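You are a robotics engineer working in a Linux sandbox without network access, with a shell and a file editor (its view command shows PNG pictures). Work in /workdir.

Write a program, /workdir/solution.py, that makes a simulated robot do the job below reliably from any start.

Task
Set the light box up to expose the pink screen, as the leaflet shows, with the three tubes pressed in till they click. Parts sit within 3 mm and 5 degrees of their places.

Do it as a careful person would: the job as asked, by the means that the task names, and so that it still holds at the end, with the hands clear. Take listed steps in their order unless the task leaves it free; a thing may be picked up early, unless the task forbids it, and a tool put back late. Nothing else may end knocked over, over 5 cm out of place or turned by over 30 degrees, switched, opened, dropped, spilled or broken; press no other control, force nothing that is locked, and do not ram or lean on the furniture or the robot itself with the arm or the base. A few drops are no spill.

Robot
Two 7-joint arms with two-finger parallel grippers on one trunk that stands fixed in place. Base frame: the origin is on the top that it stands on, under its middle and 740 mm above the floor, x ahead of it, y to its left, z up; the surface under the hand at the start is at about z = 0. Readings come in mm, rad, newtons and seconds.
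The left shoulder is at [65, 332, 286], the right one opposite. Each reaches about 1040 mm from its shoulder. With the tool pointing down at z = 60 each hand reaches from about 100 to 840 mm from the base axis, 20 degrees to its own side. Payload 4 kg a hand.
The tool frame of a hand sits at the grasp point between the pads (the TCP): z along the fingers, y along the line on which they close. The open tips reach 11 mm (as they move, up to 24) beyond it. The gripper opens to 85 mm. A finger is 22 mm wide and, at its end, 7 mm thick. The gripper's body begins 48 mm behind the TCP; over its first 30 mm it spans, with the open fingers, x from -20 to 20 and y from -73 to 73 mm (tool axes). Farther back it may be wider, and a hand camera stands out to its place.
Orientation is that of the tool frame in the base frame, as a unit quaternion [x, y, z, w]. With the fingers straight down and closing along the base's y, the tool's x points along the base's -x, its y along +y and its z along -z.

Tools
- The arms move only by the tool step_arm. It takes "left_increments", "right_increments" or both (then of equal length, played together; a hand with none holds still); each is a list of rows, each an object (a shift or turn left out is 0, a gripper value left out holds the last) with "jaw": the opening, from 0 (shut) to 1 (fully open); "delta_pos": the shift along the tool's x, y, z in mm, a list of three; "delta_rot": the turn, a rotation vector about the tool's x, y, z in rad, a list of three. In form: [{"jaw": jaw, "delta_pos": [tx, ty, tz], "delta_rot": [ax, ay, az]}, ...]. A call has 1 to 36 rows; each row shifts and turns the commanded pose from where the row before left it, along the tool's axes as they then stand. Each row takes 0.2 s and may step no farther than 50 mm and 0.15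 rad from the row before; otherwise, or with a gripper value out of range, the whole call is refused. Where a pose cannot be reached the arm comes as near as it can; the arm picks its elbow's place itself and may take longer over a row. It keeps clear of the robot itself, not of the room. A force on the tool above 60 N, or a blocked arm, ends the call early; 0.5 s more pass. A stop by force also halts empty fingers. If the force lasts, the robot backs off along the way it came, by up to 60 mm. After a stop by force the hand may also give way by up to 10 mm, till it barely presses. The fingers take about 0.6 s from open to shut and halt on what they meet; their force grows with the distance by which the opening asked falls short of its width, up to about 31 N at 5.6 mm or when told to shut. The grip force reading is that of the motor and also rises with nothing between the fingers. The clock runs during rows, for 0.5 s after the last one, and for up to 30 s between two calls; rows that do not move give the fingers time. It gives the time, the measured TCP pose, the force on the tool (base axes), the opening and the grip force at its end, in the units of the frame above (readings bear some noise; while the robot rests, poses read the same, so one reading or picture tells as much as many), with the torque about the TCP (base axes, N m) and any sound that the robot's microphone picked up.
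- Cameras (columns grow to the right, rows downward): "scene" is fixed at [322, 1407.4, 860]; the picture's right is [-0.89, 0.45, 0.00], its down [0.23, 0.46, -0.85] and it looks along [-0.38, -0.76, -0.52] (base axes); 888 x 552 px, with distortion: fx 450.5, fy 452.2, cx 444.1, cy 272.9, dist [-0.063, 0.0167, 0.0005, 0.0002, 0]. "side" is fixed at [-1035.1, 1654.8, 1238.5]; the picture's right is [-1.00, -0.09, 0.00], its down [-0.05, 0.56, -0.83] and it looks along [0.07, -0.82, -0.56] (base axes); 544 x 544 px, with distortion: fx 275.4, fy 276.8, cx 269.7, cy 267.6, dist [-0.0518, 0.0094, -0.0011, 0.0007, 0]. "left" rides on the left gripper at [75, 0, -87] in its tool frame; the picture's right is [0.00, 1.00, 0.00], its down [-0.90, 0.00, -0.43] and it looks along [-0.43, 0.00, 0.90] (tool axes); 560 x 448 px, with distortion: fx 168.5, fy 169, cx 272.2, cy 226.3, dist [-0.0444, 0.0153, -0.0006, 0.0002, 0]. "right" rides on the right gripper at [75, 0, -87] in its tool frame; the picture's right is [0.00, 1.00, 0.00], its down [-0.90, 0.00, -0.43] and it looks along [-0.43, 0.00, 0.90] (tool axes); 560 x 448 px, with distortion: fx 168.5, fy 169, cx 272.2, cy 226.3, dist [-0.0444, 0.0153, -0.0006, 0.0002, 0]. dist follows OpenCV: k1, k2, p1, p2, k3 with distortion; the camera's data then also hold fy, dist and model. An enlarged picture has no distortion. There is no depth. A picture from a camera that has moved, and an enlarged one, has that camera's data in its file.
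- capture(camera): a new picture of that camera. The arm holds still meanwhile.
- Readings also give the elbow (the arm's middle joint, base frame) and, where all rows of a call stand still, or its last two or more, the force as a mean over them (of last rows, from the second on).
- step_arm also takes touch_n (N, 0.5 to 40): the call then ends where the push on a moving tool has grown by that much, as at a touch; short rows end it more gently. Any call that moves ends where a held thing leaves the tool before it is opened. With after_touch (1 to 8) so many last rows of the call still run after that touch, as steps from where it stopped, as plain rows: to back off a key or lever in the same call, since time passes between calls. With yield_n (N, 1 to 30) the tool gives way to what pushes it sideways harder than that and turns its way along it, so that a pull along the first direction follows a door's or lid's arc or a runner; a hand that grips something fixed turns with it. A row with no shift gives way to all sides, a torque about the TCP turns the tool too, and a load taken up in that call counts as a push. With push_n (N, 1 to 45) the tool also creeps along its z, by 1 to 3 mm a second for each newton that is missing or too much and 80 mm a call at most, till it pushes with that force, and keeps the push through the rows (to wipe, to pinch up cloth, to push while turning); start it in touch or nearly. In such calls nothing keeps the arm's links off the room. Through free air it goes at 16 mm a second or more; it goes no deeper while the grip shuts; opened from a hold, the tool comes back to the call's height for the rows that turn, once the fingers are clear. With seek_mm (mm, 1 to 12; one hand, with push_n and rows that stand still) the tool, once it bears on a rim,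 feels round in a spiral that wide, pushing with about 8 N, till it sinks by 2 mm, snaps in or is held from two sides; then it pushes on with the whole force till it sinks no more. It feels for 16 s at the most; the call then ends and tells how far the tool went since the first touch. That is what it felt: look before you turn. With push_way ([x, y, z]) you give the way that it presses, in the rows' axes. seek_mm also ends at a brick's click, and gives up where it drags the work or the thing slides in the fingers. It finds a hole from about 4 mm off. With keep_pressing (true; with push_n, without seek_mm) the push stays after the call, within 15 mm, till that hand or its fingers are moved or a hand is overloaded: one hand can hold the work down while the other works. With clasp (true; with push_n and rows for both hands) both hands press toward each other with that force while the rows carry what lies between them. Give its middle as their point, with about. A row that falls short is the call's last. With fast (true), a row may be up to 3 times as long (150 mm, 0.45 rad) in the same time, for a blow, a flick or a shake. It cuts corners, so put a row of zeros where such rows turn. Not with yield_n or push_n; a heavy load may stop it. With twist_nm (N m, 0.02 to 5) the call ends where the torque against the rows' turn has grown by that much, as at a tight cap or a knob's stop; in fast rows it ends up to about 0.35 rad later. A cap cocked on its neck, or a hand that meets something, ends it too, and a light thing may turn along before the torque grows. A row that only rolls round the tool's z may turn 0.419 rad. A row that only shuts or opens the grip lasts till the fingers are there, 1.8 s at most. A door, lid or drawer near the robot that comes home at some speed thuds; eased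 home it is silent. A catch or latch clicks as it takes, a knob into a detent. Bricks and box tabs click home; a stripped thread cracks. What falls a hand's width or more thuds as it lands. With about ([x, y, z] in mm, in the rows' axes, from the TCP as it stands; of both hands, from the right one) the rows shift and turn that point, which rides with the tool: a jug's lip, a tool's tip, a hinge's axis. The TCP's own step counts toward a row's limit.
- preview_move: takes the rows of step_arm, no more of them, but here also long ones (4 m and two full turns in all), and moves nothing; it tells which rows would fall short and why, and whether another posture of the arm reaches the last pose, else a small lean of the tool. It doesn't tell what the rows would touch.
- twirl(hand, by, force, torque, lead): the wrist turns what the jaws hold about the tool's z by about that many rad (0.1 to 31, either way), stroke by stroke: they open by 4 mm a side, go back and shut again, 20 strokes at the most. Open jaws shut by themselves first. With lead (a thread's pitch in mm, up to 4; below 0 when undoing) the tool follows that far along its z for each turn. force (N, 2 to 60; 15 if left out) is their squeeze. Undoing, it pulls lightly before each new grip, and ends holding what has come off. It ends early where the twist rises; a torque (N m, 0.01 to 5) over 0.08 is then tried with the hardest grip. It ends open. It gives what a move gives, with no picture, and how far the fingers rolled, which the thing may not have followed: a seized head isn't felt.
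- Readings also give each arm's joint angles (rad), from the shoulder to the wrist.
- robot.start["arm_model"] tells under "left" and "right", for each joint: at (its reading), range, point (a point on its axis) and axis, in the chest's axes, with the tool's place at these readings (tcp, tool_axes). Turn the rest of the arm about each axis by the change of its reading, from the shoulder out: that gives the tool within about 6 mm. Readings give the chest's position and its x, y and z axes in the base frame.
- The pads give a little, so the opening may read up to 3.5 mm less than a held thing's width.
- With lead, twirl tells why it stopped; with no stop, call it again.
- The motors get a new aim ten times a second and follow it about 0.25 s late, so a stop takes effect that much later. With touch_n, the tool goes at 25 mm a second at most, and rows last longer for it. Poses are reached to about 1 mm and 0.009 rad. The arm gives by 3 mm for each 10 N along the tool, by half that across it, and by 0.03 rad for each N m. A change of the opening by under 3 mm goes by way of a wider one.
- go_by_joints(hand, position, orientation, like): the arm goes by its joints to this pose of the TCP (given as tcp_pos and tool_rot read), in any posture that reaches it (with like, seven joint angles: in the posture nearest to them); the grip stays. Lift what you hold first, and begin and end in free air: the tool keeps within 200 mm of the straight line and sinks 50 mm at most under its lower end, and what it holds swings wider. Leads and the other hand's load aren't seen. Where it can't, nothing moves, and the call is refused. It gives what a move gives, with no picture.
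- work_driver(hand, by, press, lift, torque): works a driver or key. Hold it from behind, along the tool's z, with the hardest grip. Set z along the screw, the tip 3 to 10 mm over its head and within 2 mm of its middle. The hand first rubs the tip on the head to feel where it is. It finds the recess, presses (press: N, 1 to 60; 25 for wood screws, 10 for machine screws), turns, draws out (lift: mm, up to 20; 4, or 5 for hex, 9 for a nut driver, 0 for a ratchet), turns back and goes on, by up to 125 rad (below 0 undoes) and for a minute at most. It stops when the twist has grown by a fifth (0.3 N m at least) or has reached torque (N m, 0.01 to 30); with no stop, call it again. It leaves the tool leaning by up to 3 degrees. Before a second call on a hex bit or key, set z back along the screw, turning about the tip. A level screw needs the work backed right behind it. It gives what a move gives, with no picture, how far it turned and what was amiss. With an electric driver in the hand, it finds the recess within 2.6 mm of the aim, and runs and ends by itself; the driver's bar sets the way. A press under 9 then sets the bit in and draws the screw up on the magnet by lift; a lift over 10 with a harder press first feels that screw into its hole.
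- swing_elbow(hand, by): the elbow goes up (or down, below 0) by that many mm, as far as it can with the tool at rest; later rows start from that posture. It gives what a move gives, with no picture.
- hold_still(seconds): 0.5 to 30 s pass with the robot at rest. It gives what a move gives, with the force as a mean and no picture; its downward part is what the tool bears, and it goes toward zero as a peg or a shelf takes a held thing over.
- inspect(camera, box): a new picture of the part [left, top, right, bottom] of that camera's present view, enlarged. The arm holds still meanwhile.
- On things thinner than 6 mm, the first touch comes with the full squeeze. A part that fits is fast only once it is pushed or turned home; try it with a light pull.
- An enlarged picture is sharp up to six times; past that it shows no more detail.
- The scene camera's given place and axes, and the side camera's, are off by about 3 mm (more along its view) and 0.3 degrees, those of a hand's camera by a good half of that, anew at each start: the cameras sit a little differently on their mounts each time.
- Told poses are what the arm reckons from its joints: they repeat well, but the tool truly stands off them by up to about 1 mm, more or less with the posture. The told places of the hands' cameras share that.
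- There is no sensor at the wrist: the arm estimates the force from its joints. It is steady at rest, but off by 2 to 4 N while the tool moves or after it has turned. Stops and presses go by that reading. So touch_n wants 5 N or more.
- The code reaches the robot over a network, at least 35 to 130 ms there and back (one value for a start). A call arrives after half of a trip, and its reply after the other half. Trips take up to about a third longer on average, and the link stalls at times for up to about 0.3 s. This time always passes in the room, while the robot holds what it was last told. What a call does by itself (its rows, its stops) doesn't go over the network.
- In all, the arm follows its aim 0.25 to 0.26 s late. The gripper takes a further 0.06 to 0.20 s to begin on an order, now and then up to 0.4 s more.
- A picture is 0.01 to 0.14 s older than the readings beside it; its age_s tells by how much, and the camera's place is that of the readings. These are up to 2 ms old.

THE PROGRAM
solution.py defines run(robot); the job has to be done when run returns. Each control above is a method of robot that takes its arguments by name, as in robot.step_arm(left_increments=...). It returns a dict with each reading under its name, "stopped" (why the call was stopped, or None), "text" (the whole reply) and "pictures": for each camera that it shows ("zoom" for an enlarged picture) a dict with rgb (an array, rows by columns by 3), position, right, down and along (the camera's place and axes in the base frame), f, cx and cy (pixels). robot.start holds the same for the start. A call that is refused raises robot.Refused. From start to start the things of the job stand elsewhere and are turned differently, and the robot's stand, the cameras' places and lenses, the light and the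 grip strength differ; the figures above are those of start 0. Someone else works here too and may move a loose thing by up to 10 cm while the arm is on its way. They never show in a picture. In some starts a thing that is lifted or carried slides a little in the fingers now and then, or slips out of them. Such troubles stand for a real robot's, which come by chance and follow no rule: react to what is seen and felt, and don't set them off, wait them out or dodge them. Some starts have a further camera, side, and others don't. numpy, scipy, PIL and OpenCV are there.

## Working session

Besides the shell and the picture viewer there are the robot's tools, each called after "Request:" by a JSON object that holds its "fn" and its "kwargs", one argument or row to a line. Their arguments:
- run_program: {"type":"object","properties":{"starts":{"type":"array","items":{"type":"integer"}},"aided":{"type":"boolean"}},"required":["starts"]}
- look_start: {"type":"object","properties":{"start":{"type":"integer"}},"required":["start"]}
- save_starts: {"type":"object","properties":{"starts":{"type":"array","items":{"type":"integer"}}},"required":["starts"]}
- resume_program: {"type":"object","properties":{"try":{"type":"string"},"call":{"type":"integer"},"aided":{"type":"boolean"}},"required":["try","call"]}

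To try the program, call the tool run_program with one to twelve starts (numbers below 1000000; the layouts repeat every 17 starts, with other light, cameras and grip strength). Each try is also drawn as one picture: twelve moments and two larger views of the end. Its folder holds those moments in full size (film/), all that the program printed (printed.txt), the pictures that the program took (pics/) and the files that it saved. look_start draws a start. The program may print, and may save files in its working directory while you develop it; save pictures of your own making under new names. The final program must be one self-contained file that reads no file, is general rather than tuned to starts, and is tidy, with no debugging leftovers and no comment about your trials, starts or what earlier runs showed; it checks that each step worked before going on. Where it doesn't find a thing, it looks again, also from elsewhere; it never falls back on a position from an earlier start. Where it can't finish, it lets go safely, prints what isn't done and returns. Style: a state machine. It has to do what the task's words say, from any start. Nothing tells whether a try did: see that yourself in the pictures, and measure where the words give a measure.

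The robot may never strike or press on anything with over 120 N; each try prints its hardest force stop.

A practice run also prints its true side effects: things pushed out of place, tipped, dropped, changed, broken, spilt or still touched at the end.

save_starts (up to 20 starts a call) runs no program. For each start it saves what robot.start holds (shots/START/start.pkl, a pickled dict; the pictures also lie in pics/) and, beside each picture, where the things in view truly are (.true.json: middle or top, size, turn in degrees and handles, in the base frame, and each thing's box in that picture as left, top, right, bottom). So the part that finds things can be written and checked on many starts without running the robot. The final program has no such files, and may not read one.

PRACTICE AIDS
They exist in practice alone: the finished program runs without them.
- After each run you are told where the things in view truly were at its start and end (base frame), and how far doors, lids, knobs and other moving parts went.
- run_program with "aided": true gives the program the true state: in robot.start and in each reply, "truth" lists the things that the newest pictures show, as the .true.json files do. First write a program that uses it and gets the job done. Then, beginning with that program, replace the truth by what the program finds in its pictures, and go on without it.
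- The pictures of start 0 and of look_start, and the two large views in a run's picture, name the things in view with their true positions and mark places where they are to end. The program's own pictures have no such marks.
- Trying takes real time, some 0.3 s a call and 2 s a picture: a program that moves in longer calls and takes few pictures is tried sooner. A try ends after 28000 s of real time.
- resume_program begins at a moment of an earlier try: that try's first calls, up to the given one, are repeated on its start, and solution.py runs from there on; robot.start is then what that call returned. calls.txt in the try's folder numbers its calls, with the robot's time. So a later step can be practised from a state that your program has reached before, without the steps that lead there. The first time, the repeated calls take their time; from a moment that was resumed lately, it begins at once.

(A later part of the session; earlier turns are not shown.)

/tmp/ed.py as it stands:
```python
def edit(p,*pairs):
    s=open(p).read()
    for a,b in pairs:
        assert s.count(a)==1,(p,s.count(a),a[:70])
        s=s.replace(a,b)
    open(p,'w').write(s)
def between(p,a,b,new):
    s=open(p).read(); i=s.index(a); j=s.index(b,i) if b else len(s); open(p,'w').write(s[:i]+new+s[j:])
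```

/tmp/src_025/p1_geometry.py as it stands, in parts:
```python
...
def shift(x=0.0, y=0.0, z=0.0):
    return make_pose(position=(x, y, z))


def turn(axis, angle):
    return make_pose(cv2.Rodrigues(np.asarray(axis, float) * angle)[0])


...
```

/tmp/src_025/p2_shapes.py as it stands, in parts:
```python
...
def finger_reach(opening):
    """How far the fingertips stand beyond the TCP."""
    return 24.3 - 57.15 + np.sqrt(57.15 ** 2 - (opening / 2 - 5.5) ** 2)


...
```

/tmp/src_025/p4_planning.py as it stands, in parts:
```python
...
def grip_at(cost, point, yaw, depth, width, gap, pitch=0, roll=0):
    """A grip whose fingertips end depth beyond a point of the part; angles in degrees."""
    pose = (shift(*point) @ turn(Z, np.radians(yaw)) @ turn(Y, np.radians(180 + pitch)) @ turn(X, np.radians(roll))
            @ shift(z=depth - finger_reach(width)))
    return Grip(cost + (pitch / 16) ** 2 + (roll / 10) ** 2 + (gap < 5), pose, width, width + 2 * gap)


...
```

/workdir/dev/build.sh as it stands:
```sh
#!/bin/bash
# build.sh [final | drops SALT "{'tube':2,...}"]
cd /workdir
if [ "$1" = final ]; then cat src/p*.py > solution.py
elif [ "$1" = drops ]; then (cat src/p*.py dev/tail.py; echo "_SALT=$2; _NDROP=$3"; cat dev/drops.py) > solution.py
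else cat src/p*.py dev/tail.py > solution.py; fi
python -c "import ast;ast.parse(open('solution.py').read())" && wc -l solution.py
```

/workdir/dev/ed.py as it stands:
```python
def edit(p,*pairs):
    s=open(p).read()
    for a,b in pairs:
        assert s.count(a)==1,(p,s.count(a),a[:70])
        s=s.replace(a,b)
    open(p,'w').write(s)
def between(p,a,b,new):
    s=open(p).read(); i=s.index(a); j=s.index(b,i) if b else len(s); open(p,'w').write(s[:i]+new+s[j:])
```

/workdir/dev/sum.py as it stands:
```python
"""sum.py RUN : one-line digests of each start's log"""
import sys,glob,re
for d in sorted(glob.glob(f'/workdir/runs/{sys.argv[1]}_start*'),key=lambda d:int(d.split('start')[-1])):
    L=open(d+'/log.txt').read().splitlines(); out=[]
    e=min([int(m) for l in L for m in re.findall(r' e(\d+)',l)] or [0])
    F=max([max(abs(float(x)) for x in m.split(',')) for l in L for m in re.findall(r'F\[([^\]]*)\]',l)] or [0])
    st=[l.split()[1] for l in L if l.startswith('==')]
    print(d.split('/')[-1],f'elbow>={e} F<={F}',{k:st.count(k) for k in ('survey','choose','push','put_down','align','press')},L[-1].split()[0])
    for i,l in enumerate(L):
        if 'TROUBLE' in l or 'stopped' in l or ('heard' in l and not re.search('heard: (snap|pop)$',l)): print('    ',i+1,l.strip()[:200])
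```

```bash
cd /workdir; python dev/sum.py 025; grep -n -B22 -A6 "cannot be made out" runs/025_start18/log.txt | cut -c1-220
```

```text
025_start17 elbow>=419 F<=12.5 {'survey': 1, 'choose': 9, 'push': 0, 'put_down': 0, 'align': 8, 'press': 3} 548.8
025_start18 elbow>=495 F<=11.5 {'survey': 2, 'choose': 10, 'push': 0, 'put_down': 0, 'align': 9, 'press': 2} 713.2
     146 !! TROUBLE the tube cannot be made out in the fingers
025_start20 elbow>=475 F<=15.7 {'survey': 3, 'choose': 11, 'push': 0, 'put_down': 0, 'align': 10, 'press': 2} 774.8
     137 !! TROUBLE the tube has left the fingers
     139 228.0 l step 4 [142.2, 404.4, 59.8] F[-1.0, 0.5, 0.7] w0.0 G29 q3=-0.0 q7=-0.0 e617 stopped in row 1 (left hand): the held thing left the tool; the commanded pose is now the measured one
     140 !! TROUBLE stopped in row 1 (left hand): the held thing left the tool; the commanded pose is now the measured one
     324 508.6 r step 35 [314.7, 39.5, 127.0] F[-0.1, -0.6, -0.3] w0.0 G29 q3=-0.7 q7=-0.1 e618 stopped in row 34 (right hand): the held thing left the tool; the commanded pose is now the measured one
     325 !! TROUBLE stopped in row 34 (right hand): the held thing left the tool; the commanded pose is now the measured one
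025_start21 elbow>=487 F<=10.5 {'survey': 1, 'choose': 9, 'push': 0, 'put_down': 0, 'align': 8, 'press': 2} 554.2
025_start22 elbow>=478 F<=12.8 {'survey': 1, 'choose': 10, 'push': 0, 'put_down': 0, 'align': 8, 'press': 3} 564.5
025_start24 elbow>=490 F<=11.5 {'survey': 1, 'choose': 10, 'push': 0, 'put_down': 1, 'align': 8, 'press': 3} 602.3
025_start27 elbow>=462 F<=11.5 {'survey': 2, 'choose': 15, 'push': 2, 'put_down': 0, 'align': 8, 'press': 2} 809.0
     413 581.4 r step 5 [182.6, 72.7, 58.0] F[0.3, 0.4, 0.8] w0.0 G20 q3=-0.0 q7=1.8 e628 stopped in row 5 (right hand): the held thing left the tool; the commanded pose is now the measured one
     414 !! TROUBLE stopped in row 5 (right hand): the held thing left the tool; the commanded pose is now the measured one
025_start30 elbow>=559 F<=11.4 {'survey': 1, 'choose': 10, 'push': 0, 'put_down': 1, 'align': 8, 'press': 1} 584.2
124-  201.6 r step 6 [406.9, 78.4, 250.4] F[-1.9, -2.5, -0.3] w85.1 G0 q3=-0.6 q7=0.5 e620 
125-  207.5 r go_b 0 [79.7, -544.5, 339.7] F[0.0, -1.6, 1.3] w85.1 G0 q3=0.1 q7=1.5 e695 
126-  209.2 l step 2J [79.7, 545.3, 339.8] F[2.6, -3.7, -2.6] w31.4 G0 q3=0.1 q7=1.5 e696 
127-  213.0 l go_b 0 [254.2, 399.0, 249.8] F[1.1, -3.5, -2.1] w31.4 G0 q3=-0.0 q7=0.4 e703 
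128-  214.7 l step 5 [220.3, 377.0, 156.9] F[2.2, -3.4, -0.5] w31.4 G0 q3=-0.0 q7=0.4 e695 
129-   search#39 tube v28-28:  [156.1 400.1  11.8] yaw 1.3 tilt 3.6 sc 0.72
130-  218.5 l step 6 [191.5, 414.1, 76.9] F[1.8, -6.9, -2.3] w31.4 G0 q3=0.0 q7=0.6 e663 
131-   search#40 tube v29-30:  [154.4 398.8  10.8] yaw 1.0 tilt 2.8 sc 0.75
132-   search#41 tube v28-30:  [157.4 399.8  12.6] yaw 1.4 tilt 4.1 sc 0.71
133-== grip tube cpu 29
134-  222.4 l step 1 [187.3, 411.0, 64.1] F[2.0, -3.4, -1.5] w31.4 G0 q3=0.0 q7=0.6 e655 
135-  223.3 l step 1 [187.6, 411.1, 64.3] F[-0.1, -2.7, -1.1] w31.4 G0 q3=0.0 q7=0.6 e655 
136-  226.2 l step 11 T6 [176.5, 404.7, 34.3] F[2.0, -1.9, -1.3] w31.4 G0 q3=0.0 q7=0.6 e632 
137-  227.6 l step 2J [176.7, 405.1, 35.5] F[1.4, -1.8, -0.8] w15.2 G35 q3=0.0 q7=0.6 e634 
138-  229.3 l step 5 [176.8, 404.8, 64.5] F[2.2, -1.4, -1.8] w15.2 G35 q3=0.0 q7=0.6 e657 
139-== carry tube cpu 29
140-   fit#42 held v[31] tube [157.2 399.8  41.8] yaw 1.6 tilt 4.5 sc 0.15 d [-0.3  0.3  0.2] [ 0.1 -0.8  0.2]
141-   fit#43 held v[31] tube [160.5 399.4  37.7] yaw -0.3 tilt -4.0 sc 0.19 d [ 2.7 -0.2 -4.1] [-0.7  7.7 -1.7]
142-  237.9 l step 31 [317.0, 43.3, 94.9] F[0.5, 0.3, -0.9] w15.2 G35 q3=-0.3 q7=0.1 e602 
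143-== align tube cpu 29
144-   fit#44 held v[32] tube [317.   64.5  73.2] yaw -89.9 tilt 0.9 sc 0.13 d [-0.2 -0.2  0.2] [ 0.  -0.5  0.1]
145-   fit#45 held v[32] tube [317.2  68.   74.7] yaw -89.7 tilt -12.1 sc 0.16 d [-3.6  0.4  1.6] [-1.1 12.2 -2.5]
146:!! TROUBLE the tube cannot be made out in the fingers
147-== recover tube cpu 30
148-  242.0 l step 5 [317.6, 43.6, 119.6] F[1.0, -1.6, -2.8] w15.2 G35 q3=-0.3 q7=0.2 e614 
149-  245.9 l step 11 [200.0, 43.5, 54.6] F[0.0, -1.3, -1.4] w15.2 G34 q3=-0.4 q7=-0.1 e599 
150-  248.8 l step 14 T6 [200.4, 43.1, 28.8] F[1.2, 0.0, 1.7] w15.2 G35 q3=-0.3 q7=-0.2 e582 TOUCH
151-  249.7 l step 1 [200.4, 43.2, 29.6] F[1.1, 0.6, -1.2] w15.2 G35 q3=-0.3 q7=-0.2 e583 
152-  251.0 l step 2J [200.4, 43.2, 29.5] F[1.7, 0.5, -0.1] w24.1 G0 q3=-0.3 q7=-0.2 e583 
```

```bash
cd /workdir; grep -n "fit#5[0-9]\|fit#6[0-9]\|fit#7[0-9]\|fit#8[0-9]" runs/025_start20/log.txt | head -1; awk 'NR>=150 && NR<=260' runs/025_start20/log.txt | cut -c1-200 | grep -v "^  [0-9]" | head -90
```

```text
185:   fit#55 held v[43] tube [147.7 378.2  38.4] yaw 98.3 tilt -0.2 sc 0.61 d [-0.3  0.1 -0. ] [ 0.  -0.4 -0.2]
   search#42 light box v32-39:  [361.   64.9   0.4] yaw -90.1 tilt 0.6 sc 0.75
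   search#43 leaflet v32-39:  [643.4  63.7   0.1] yaw -89.8 tilt 0.0 sc 0.56 |  [446.4 449.9   0. ] yaw -90.3 tilt 0.0 sc 0.42
   search#44 film glass v32-39:  [431.  380.1   8.3] yaw -90.3 tilt 0.3 sc 0.76
   search#45 screen v32-39:  [ 435.8 -224.9    7.7] yaw 89.5 tilt 0.2 sc 0.78
   search#46 pad v32-39:  [ 270.7 -180.4    7.5] yaw 89.5 tilt 1.6 sc 0.63
   search#47 tube v32-39:  [146.9 378.1   7.4] yaw 98.8 tilt -0.1 sc 0.69 |  [155.3 373.4  30.3] yaw 97.8 tilt 7.7 sc 0.32
   search#48 tube v32-39:  [146.8 378.    7.4] yaw 98.7 tilt -0.1 sc 0.72 |  [155.3 373.4  30.3] yaw 97.8 tilt 7.7 sc 0.32
   search#49 ring v32-39:  [  74.9 -118.1    1.5] yaw -0.0 tilt 0.7 sc 0.71 |  [ 154.1 -104.6    1.3] yaw -0.0 tilt 0.6 sc 0.68 |  [438.3  35.5   2.3] yaw -0.1 tilt 8.2 sc 0.33
   search#50 tube board v32-39:  [365.9 379.9  -0.2] yaw -90.2 tilt 0.0 sc 0.65 |  [ 360.7 -229.4   -0.1] yaw -90.5 tilt 0.0 sc 0.46
   search#51 pad board v32-39:  [ 360.7 -224.4   -0.2] yaw -90.5 tilt 0.0 sc 0.65 |  [365.9 385.   -0.1] yaw -90.2 tilt 0.0 sc 0.48
   BELIEF [([147.0, 378.0, 7.0], 99, 0, 0.72)]
== choose tube cpu 54
   plan tube [146.8 378.    7.4] yaw 98.7 tilt -0.1 sc 0.72 left cost 11.0 at [15.1 -0.   4. ] lean 38 open 31  [317.3  65.   30.8]
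== approach tube cpu 54
   search#52 tube v40-40:  [146.2 369.5   9.2] yaw 99.0 tilt -1.5 sc 0.76
   search#53 tube v41-42:  [148.1 375.7   8.2] yaw 98.6 tilt -0.7 sc 0.68
   search#54 tube v40-42:  [147.5 379.    8.1] yaw 98.6 tilt -0.2 sc 0.67
== grip tube cpu 57
== carry tube cpu 57
   fit#55 held v[43] tube [147.7 378.2  38.4] yaw 98.3 tilt -0.2 sc 0.61 d [-0.3  0.1 -0. ] [ 0.  -0.4 -0.2]
   fit#56 held v[43] tube [147.8 377.1  38. ] yaw 98.3 tilt -0.3 sc 0.63 d [-1.4  0.1 -0.4] [ 0.  -0.3 -0.2]
== align tube cpu 57
   fit#57 held v[44] tube [317.7  65.2  74.8] yaw -90.4 tilt 1.5 sc 0.41 d [-0.4 -0.   0.4] [-0.  -1.1 -0.1]
   fit#58 held v[44] tube [317.7  69.9  78.6] yaw -90.5 tilt -3.5 sc 0.56 d [-5.  -0.   4.3] [-0.   3.8 -0.2]
   fit#59 measure_base v[44] light box [361.3  66.   -0. ] yaw -89.7 tilt 0.6 sc 0.67 d [-1.1  0.3 -0.4] [-0.1  0.2  0.4]
   fit#60 held v[45, 46] tube [318.   65.9  55.6] yaw -89.9 tilt 1.2 sc 0.48 d [-0.3  0.1 -1.4] [ 0.  -1.  -0.1]
   fit#61 held v[45, 46] tube [317.9  67.   55. ] yaw -89.7 tilt 1.1 sc 0.49 d [-1.4 -0.  -2. ] [ 0. -1.  0.]
   fit#62 measure_base v[45, 46] light box [361.4  65.8  -0.1] yaw -89.7 tilt 0.5 sc 0.59 d [ 0.2  0.1 -0. ] [ 0.1 -0.1 -0. ]
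== seat tube cpu 58
   fit#63 held v[47] tube [317.3  67.3  39.8] yaw -89.9 tilt 1.2 sc 0.45 d [ 0.7 -0.  -1.9] [ 0.  -1.6 -0.1]
   fit#64 held v[47] tube [317.4  65.8  40.1] yaw -89.9 tilt 1.4 sc 0.48 d [ 2.2  0.  -1.5] [ 0.  -1.8 -0.1]
   misfit [1.8 9.4 1.2]
== align tube cpu 58
   fit#65 held v[48] tube [317.4  65.7  65.3] yaw -90.0 tilt 1.2 sc 0.55 d [-0.4 -0.   0.1] [-0.   0.3 -0. ]
   fit#66 held v[48] tube [317.6  66.7  66.5] yaw -90.1 tilt -0.3 sc 0.54 d [-1.3  0.2  1.3] [-0.   1.7 -0.2]
   fit#67 measure_base v[48] light box [361.7  66.2  -0.1] yaw -89.8 tilt 0.6 sc 0.64 d [-0.3  0.3 -0. ] [-0.   0.1 -0. ]
   fit#68 held v[49, 50] tube [317.8  66.1  56.4] yaw -89.8 tilt -0.6 sc 0.54 d [-0.8  0.   0.4] [0.  0.7 0.1]
   fit#69 held v[49, 50] tube [317.7  62.7  52. ] yaw -89.6 tilt 5.2 sc 0.57 d [ 2.6 -0.1 -4. ] [ 0.1 -5.2  0.4]
   fit#70 measure_base v[49, 50] light box [360.5  66.5  -0. ] yaw -90.0 tilt 0.4 sc 0.62 d [-0.3 -1.2  0. ] [ 0.8  0.  -0.2]
== seat tube cpu 58
   fit#71 held v[51] tube [316.4  67.9  41.2] yaw -89.5 tilt -0.1 sc 0.41 d [ 0.1 -0.4 -0.1] [-0.  -0.5  0.3]
   fit#72 held v[51] tube [316.9  66.2  36.9] yaw -90.0 tilt 5.2 sc 0.55 d [ 1.9  0.  -4.4] [ 0.1 -5.8 -0.1]
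   misfit [0.6 7.1 5.4]
== align tube cpu 58
   fit#73 held v[52] tube [316.1  63.6  64.9] yaw -89.9 tilt 6.1 sc 0.58 d [ 0.4 -0.2 -0.7] [-0.  -0.7  0.2]
   fit#74 held v[52] tube [316.1  63.2  65. ] yaw -89.9 tilt 6.2 sc 0.59 d [ 0.8 -0.2 -0.7] [-0.  -0.8  0.2]
   fit#75 measure_base v[52] light box [360.7  66.3  -0.6] yaw -90.1 tilt 0.4 sc 0.66 d [ 0.2  0.1 -0.5] [ 0.1 -0.2 -0.1]
   fit#76 held v[53, 54] tube [316.3  65.8  55. ] yaw -90.3 tilt 0.1 sc 0.57 d [ 0.1 -0.2 -0.2] [-0.  -0.1  0.1]
   fit#77 held v[53, 54] tube [316.3  66.   55. ] yaw -90.3 tilt 0.0 sc 0.57 d [-0.1 -0.2 -0.3] [-0.  -0.1  0. ]
   fit#78 measure_base v[53, 54] light box [360.6  65.6  -0.5] yaw -90.2 tilt 0.4 sc 0.67 d [ 0.8 -0.   0.1] [-0.  -0.2 -0.1]
== seat tube cpu 58
   fit#79 held v[55] tube [316.5  68.2  28.9] yaw -90.2 tilt 0.7 sc 0.41 d [ 0.2  0.1 -0.6] [ 0.  -1.1 -0.1]
   fit#80 held v[55] tube [316.5  68.2  29.8] yaw -90.2 tilt 1.4 sc 0.55 d [0.2 0.1 0.3] [ 0.  -1.8 -0.1]
   misfit [2.5 0.7 1.3]
== release tube cpu 58
== press tube cpu 58
== release tube cpu 58
== check tube cpu 58
   fit#81 measure_base v[56, 57] light box [361.1  66.   -0.1] yaw -89.9 tilt 0.0 sc 0.66 d [-0.5  0.5  0.4] [-0.4  0.2  0.3]
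   fit#82 check v[56, 57] tube [317.3  67.4  28.8] yaw -90.1 tilt -0.3 sc 0.60 d [ 0.7  0.7 -1.1] [0.  1.6 0.1]
   misfit [1.9 0.3 0.5]
== choose tube cpu 58
   plan film glass [431.  380.1   8.3] yaw -90.3 tilt 0.3 sc 0.76 left cost 0.0 at [104.8  74.5   4.6] lean 0 open 52.8  [361.1  66.   51.9]
== sight_pins film glass cpu 59
   fit#83 sight_pins v[58, 59, 60, 61] light box [360.2  65.3  -1.1] yaw -90.0 tilt 0.2 sc 0.70 d [ 0.8 -0.9 -0.9] [ 0.1  0.  -0.1]
   fit#84 held v[58, 59, 60, 61] pins [360.8  65.1  -1.2] yaw -90.0 tilt 0.2 sc 0.56 d [ 0.1  0.7 -0.1] [-0.  0. -0.]
```

```bash
cd /workdir; grep -n "plan tube" runs/025_start18/log.txt | cut -c1-200; cat > /tmp/held.py <<'E'
import glob,re,sys
rows=[]
for f in sorted(glob.glob('/workdir/runs/02[2-9]_start*/log.txt')):
    L=open(f).read().splitlines(); st=''
    for i,l in enumerate(L[:-1]):
        if l.startswith('=='): st=l.split()[1]
        m=re.match(r'\s+fit#(\d+) held v\[(.*?)\] tube \[(.*?)\] yaw (\S+) tilt (\S+) sc (\S+)',l); n=re.match(r'\s+fit#(\d+) held v\[(.*?)\] tube \[(.*?)\] yaw (\S+) tilt (\S+) sc (\S+)',L[i+1])
        if m and n and m[2]==n[2]:
            import numpy as np
            a,b=(np.array(x[3].split(),float) for x in (m,n))
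            rows.append((float(n[6])-float(m[6]),np.linalg.norm(a-b),float(n[5])-float(m[5]),float(m[6]),st,len(m[2].split(',')),f.split('/')[-2],m[1]))
print(len(rows))
for r in sorted(rows,key=lambda r:-r[0]):
    if r[1]>2 or abs(r[2])>2: print('%+.2f d%.1f a%+.1f sc%.2f'%r[:4],*r[4:])
E
python /tmp/held.py
```

```text
23:   plan tube [147.  136.4   7.8] yaw 114.1 tilt -0.4 sc 0.64 right cost 0.9 at [-0.   0.  -5.2] lean 0 open 31  [360.9  65.1  30. ]
75:   plan tube [217.6 264.7  16.8] yaw 155.8 tilt -0.4 sc 0.66 right cost 1.5 at [-12.    0.   -5.2] lean 0 open 31  [405.1  65.1  29.4]
122:   plan tube [158.1 399.7  13. ] yaw 1.4 tilt 4.5 sc 0.64 left cost 6.0 at [11.7 -0.2 -0.8] lean 27 open 31  [317.3  64.8  29.4]
178:   plan tube [200.   65.2   8.3] yaw 94.9 tilt -0.8 sc 0.73 right cost 0.2 at [-0.   0.  -5.2] lean 0 open 31  [317.5  65.1  31.1]
241
+0.21 d5.0 a-3.7 sc0.59 put_down 1 025_start30 44
+0.17 d2.8 a-2.4 sc0.43 seat 1 025_start21 50
+0.15 d6.0 a-5.0 sc0.41 align 1 025_start20 57
+0.15 d13.1 a-7.2 sc0.28 align 1 025_start21 44
+0.14 d4.7 a+5.3 sc0.41 seat 1 025_start20 71
+0.13 d5.0 a+2.4 sc0.52 carry 1 024_start5 27
+0.13 d3.1 a+1.6 sc0.68 carry 1 025_start24 42
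+0.13 d4.3 a-3.9 sc0.51 carry 1 025_start30 12
+0.13 d3.7 a+2.3 sc0.63 align 1 025_start30 14
+0.12 d3.1 a-8.0 sc0.60 align 2 022_start14 50
+0.11 d1.4 a+5.2 sc0.65 align 1 022_start14 47
+0.10 d0.8 a-4.7 sc0.58 seat 1 022_start14 56
+0.10 d2.7 a-2.7 sc0.42 seat 1 022_start15 65
+0.09 d2.3 a+0.1 sc0.58 align 1 025_start24 51
+0.09 d2.4 a+2.1 sc0.68 carry 1 025_start30 42
+0.08 d3.3 a-2.2 sc0.59 carry 1 025_start18 12
+0.08 d3.5 a-2.4 sc0.60 carry 1 025_start24 49
+0.08 d1.4 a+10.6 sc0.18 carry 1 025_start21 42
+0.06 d2.4 a+0.5 sc0.69 align 1 025_start18 14
+0.06 d1.2 a-2.7 sc0.28 carry 1 025_start27 27
+0.06 d2.5 a+2.3 sc0.68 carry 1 024_start3 27
+0.06 d2.7 a+2.0 sc0.67 align 2 024_start5 47
+0.06 d3.9 a+2.3 sc0.67 carry 1 025_start24 27
+0.05 d2.7 a+2.0 sc0.57 carry 1 022_start14 12
+0.05 d1.6 a-2.9 sc0.71 seat 1 022_start14 38
+0.05 d2.4 a+1.2 sc0.58 seat 1 022_start16 35
+0.05 d3.2 a+0.8 sc0.58 carry 1 022_start16 60
+0.05 d2.5 a-0.3 sc0.47 align 1 024_start3 59
+0.05 d2.5 a+1.8 sc0.63 carry 1 025_start30 49
+0.05 d2.7 a+0.9 sc0.68 align 1 022_start14 32
+0.05 d1.4 a-2.2 sc0.77 align 1 024_start4 44
+0.04 d4.4 a-1.0 sc0.42 align 1 022_start15 59
+0.04 d2.8 a-0.3 sc0.42 align 2 022_start15 62
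+0.04 d2.5 a-1.7 sc0.62 carry 1 025_start18 58
+0.04 d7.9 a+0.3 sc0.35 align 2 025_start21 47
+0.04 d3.1 a+1.7 sc0.62 seat 1 025_start22 35
+0.04 d5.3 a-8.5 sc0.15 carry 1 025_start18 42
+0.03 d2.9 a-0.4 sc0.43 carry 1 022_start15 57
+0.03 d1.9 a+2.2 sc0.60 carry 1 024_start5 69
+0.03 d3.8 a-13.0 sc0.13 align 1 025_start18 44
+0.03 d1.7 a-3.4 sc0.66 align 1 022_start12 26
+0.03 d5.6 a+5.8 sc0.54 align 2 025_start20 68
+0.02 d2.0 a-0.8 sc0.66 align 2 022_start14 53
+0.02 d2.5 a+1.0 sc0.58 carry 1 024_start0 72
+0.02 d1.0 a+2.4 sc0.66 carry 1 025_start20 27
+0.02 d3.6 a+1.6 sc0.49 seat 1 025_start30 35
+0.01 d4.1 a-4.2 sc0.77 align 1 022_start12 41
+0.01 d2.1 a-1.4 sc0.70 carry 1 024_start4 42
+0.01 d2.1 a-2.3 sc0.69 carry 1 025_start17 27
+0.00 d2.5 a+0.6 sc0.61 align 2 022_start16 65
+0.00 d2.5 a-1.4 sc0.71 align 2 024_start3 84
+0.00 d2.3 a-1.2 sc0.63 seat 1 024_start3 87
+0.00 d4.0 a+4.2 sc0.58 align 1 025_start18 29
+0.00 d2.3 a+1.2 sc0.60 seat 1 025_start22 50
-0.03 d2.6 a+1.4 sc0.59 seat 1 025_start18 20
-0.07 d0.9 a-5.1 sc0.67 carry 1 022_start14 30
-0.08 d3.4 a-5.2 sc0.68 align 2 022_start12 29
-0.09 d2.2 a-1.3 sc0.77 seat 1 022_start9 20
```

```bash
cd /workdir; cp -r src /tmp/src_025b; python - <<'E'
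import sys; sys.path.insert(0,'dev')
from ed import *
edit('src/p4_planning.py',
("""    pose = (shift(*point) @ turn(Z, np.radians(yaw)) @ turn(Y, np.radians(180 + pitch)) @ turn(X, np.radians(roll))
            @ shift(z=depth - finger_reach(width)))""",
"""    pose = (shift(*point) @ turn(Z, np.radians(yaw)) @ turn(X, np.radians(roll)) @ turn(Y, np.radians(180 + pitch))
            @ shift(z=depth - finger_reach(width)))"""))
E
cat /tmp/t5.py | head -40; time python /tmp/t5.py 2>&1 | cut -c1-220 | tail -40
```

```text
import sys; sys.path.insert(0,'/workdir/dev')
from lib import *
np.set_printoptions(suppress=True)
def gd(g):
    p=g.pose; z=p[:3,2]; return f'at{(p[:3,3]+z*24).round().astype(int).tolist()} lean{np.degrees(np.arccos(-z[2])):.0f} o{g.opening-g.width:.0f}'
for s in range(17):
    W=world(s); box=[t for t in W if t.shape is BOX][0]; line=f'{s:2d} '
    G={TUBE:[box.pose@shift(0,44,30)],GLASS:[box.pose@shift(z=52)],SCREEN:[box.pose@shift(z=57)],PAD:[box.pose@shift(z=58)],RING:[box.pose@shift(38,0,86)]}
    for sh in G:
        for t in [t for t in W if t.shape is sh]:
            t0=time.time(); o=[x for x in W if x is not t]
            goals=[(0,p) for g in G[sh] for p in alike_poses(sh,g)]
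            pl=plan_move(t,goals,o)
            if pl is None or pl.cost>1.6:
                line+=f'\n     {sh.name}{t.position[:2].round()} '+(f'{pl.hand[0]} c{pl.cost:.1f} {gd(pl.grip)}' if pl else 'NONE')+f' {time.time()-t0:.1f}s'
                if pl is None:
                    p2=plan_move(t,[(0,shift(300,y,300 if 0 else 100)@turn(Z,a)) for y in(-100,100) for a in np.arange(0,6.2,.8)],o); line+=' any: '+(f'{p2.hand[0]} c{p2.cost:.1f} {gd(p2.grip)}' if p2 else 'NONE')
            else: line+=f'{pl.hand[0]}{pl.cost:.1f} '
            if sh is not TUBE and sh is not RING: t.pose=G[sh][0]
    print(line,flush=True)
     tube[142. 534.] l c2.1 at[1, 0, -3] lean12 o16 0.2s
     tube[484. 217.] NONE 4.0s any: l c17.1 at[-65, 0, 2] lean27 o7l0.4 r0.4 l0.5 l1.5 r1.5 
 7 r0.7 
     tube[175. 239.] r c3.1 at[0, 0, -5] lean0 o16 0.5s
     tube[412.  96.] NONE 5.0s any: l c8.5 at[52, 0, 0] lean12 o16l0.4 r0.4 l1.5 l0.9 r1.5 
 8 
     tube[220. 126.] r c4.3 at[0, -1, -3] lean12 o16 0.8s
     tube[166. 257.] r c3.4 at[-11, 0, -3] lean12 o16 0.7s
     tube[262. 290.] r c1.6 at[-12, 0, -5] lean0 o16 0.7sl0.4 r0.4 l0.6 l1.3 r0.4 
 9 
     tube[247. 415.] l c3.1 at[0, 0, -1] lean24 o16 0.4sr1.4 
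     tube[141. 484.] l c2.9 at[0, 0, -1] lean24 o16 0.3sl0.4 r0.4 r0.4 l0.7 l1.1 
10 
     tube[375. 308.] NONE 2.3s any: NONEl1.6 
     tube[181. 463.] l c3.3 at[1, -1, -3] lean17 o16 0.7sl0.5 r0.4 r0.4 r0.6 
     ring[  48. -188.] l c2.8 at[0, 0, 4] lean0 o16 0.4s
11 
     tube[158. 315.] l c10.4 at[-15, 0, 4] lean38 o16 0.4sr0.7 r1.2 l0.4 r0.4 l0.5 
     ring[ 140. -420.] r c4.6 at[-1, 4, 10] lean30 o16 0.3sl1.5 
12 
     tube[144. 256.] r c4.9 at[23, 0, -3] lean12 o16 0.2s
     tube[196. 334.] r c4.1 at[1, 0, -3] lean12 o16 0.1sr0.6 l0.4 r0.4 l0.7 
     ring[ 212. -262.] l c2.0 at[0, 0, 4] lean0 o16 0.2sr0.4 
13 r1.1 
     tube[321. 101.] NONE 4.5s any: r c11.7 at[64, 0, 0] lean12 o16l1.5 l0.4 r0.4 l1.1 r0.9 
     ring[ 156. -308.] r c5.5 at[-2, 4, 10] lean30 o16 0.3s
14 
     tube[166. 247.] r c3.3 at[-11, 0, -3] lean12 o16 0.4s
     tube[175. 415.] l c4.3 at[-12, 0, -1] lean24 o16 0.6s
     tube[321. 343.] r c2.1 at[-1, 0, -3] lean12 o16 0.7sl0.4 r0.4 l0.7 
     ring[ 113. -226.] r c4.8 at[4, -1, 10] lean30 o16 0.4sr1.5 
15 
     tube[170. 526.] l c2.1 at[11, 0, -3] lean12 o16 0.1sl1.0 
     tube[153. 330.] l c10.1 at[15, 0, 4] lean38 o16 0.5sl0.4 r0.4 r0.4 
     ring[ 122. -175.] l c1.7 at[0, 0, 4] lean0 o16 0.1sr0.7 
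16 
     tube[220. 336.] r c2.8 at[0, 0, -5] lean0 o16 0.3s
     tube[146. 199.] r c2.2 at[0, 0, -5] lean0 o16 0.3s
     tube[174. 344.] l c11.1 at[-15, 0, 4] lean38 o7 0.8sl0.4 r0.4 r0.4 
     ring[ 204. -270.] l c5.7 at[3, -3, 10] lean30 o16 0.5sr1.3 
real	1m30.309s
user	1m30.399s
sys	0m0.088s
```

```bash
cd /workdir; dev/build.sh; rm -rf /tmp/src_026; cp -r src /tmp/src_026
```

```text
1926 solution.py
```

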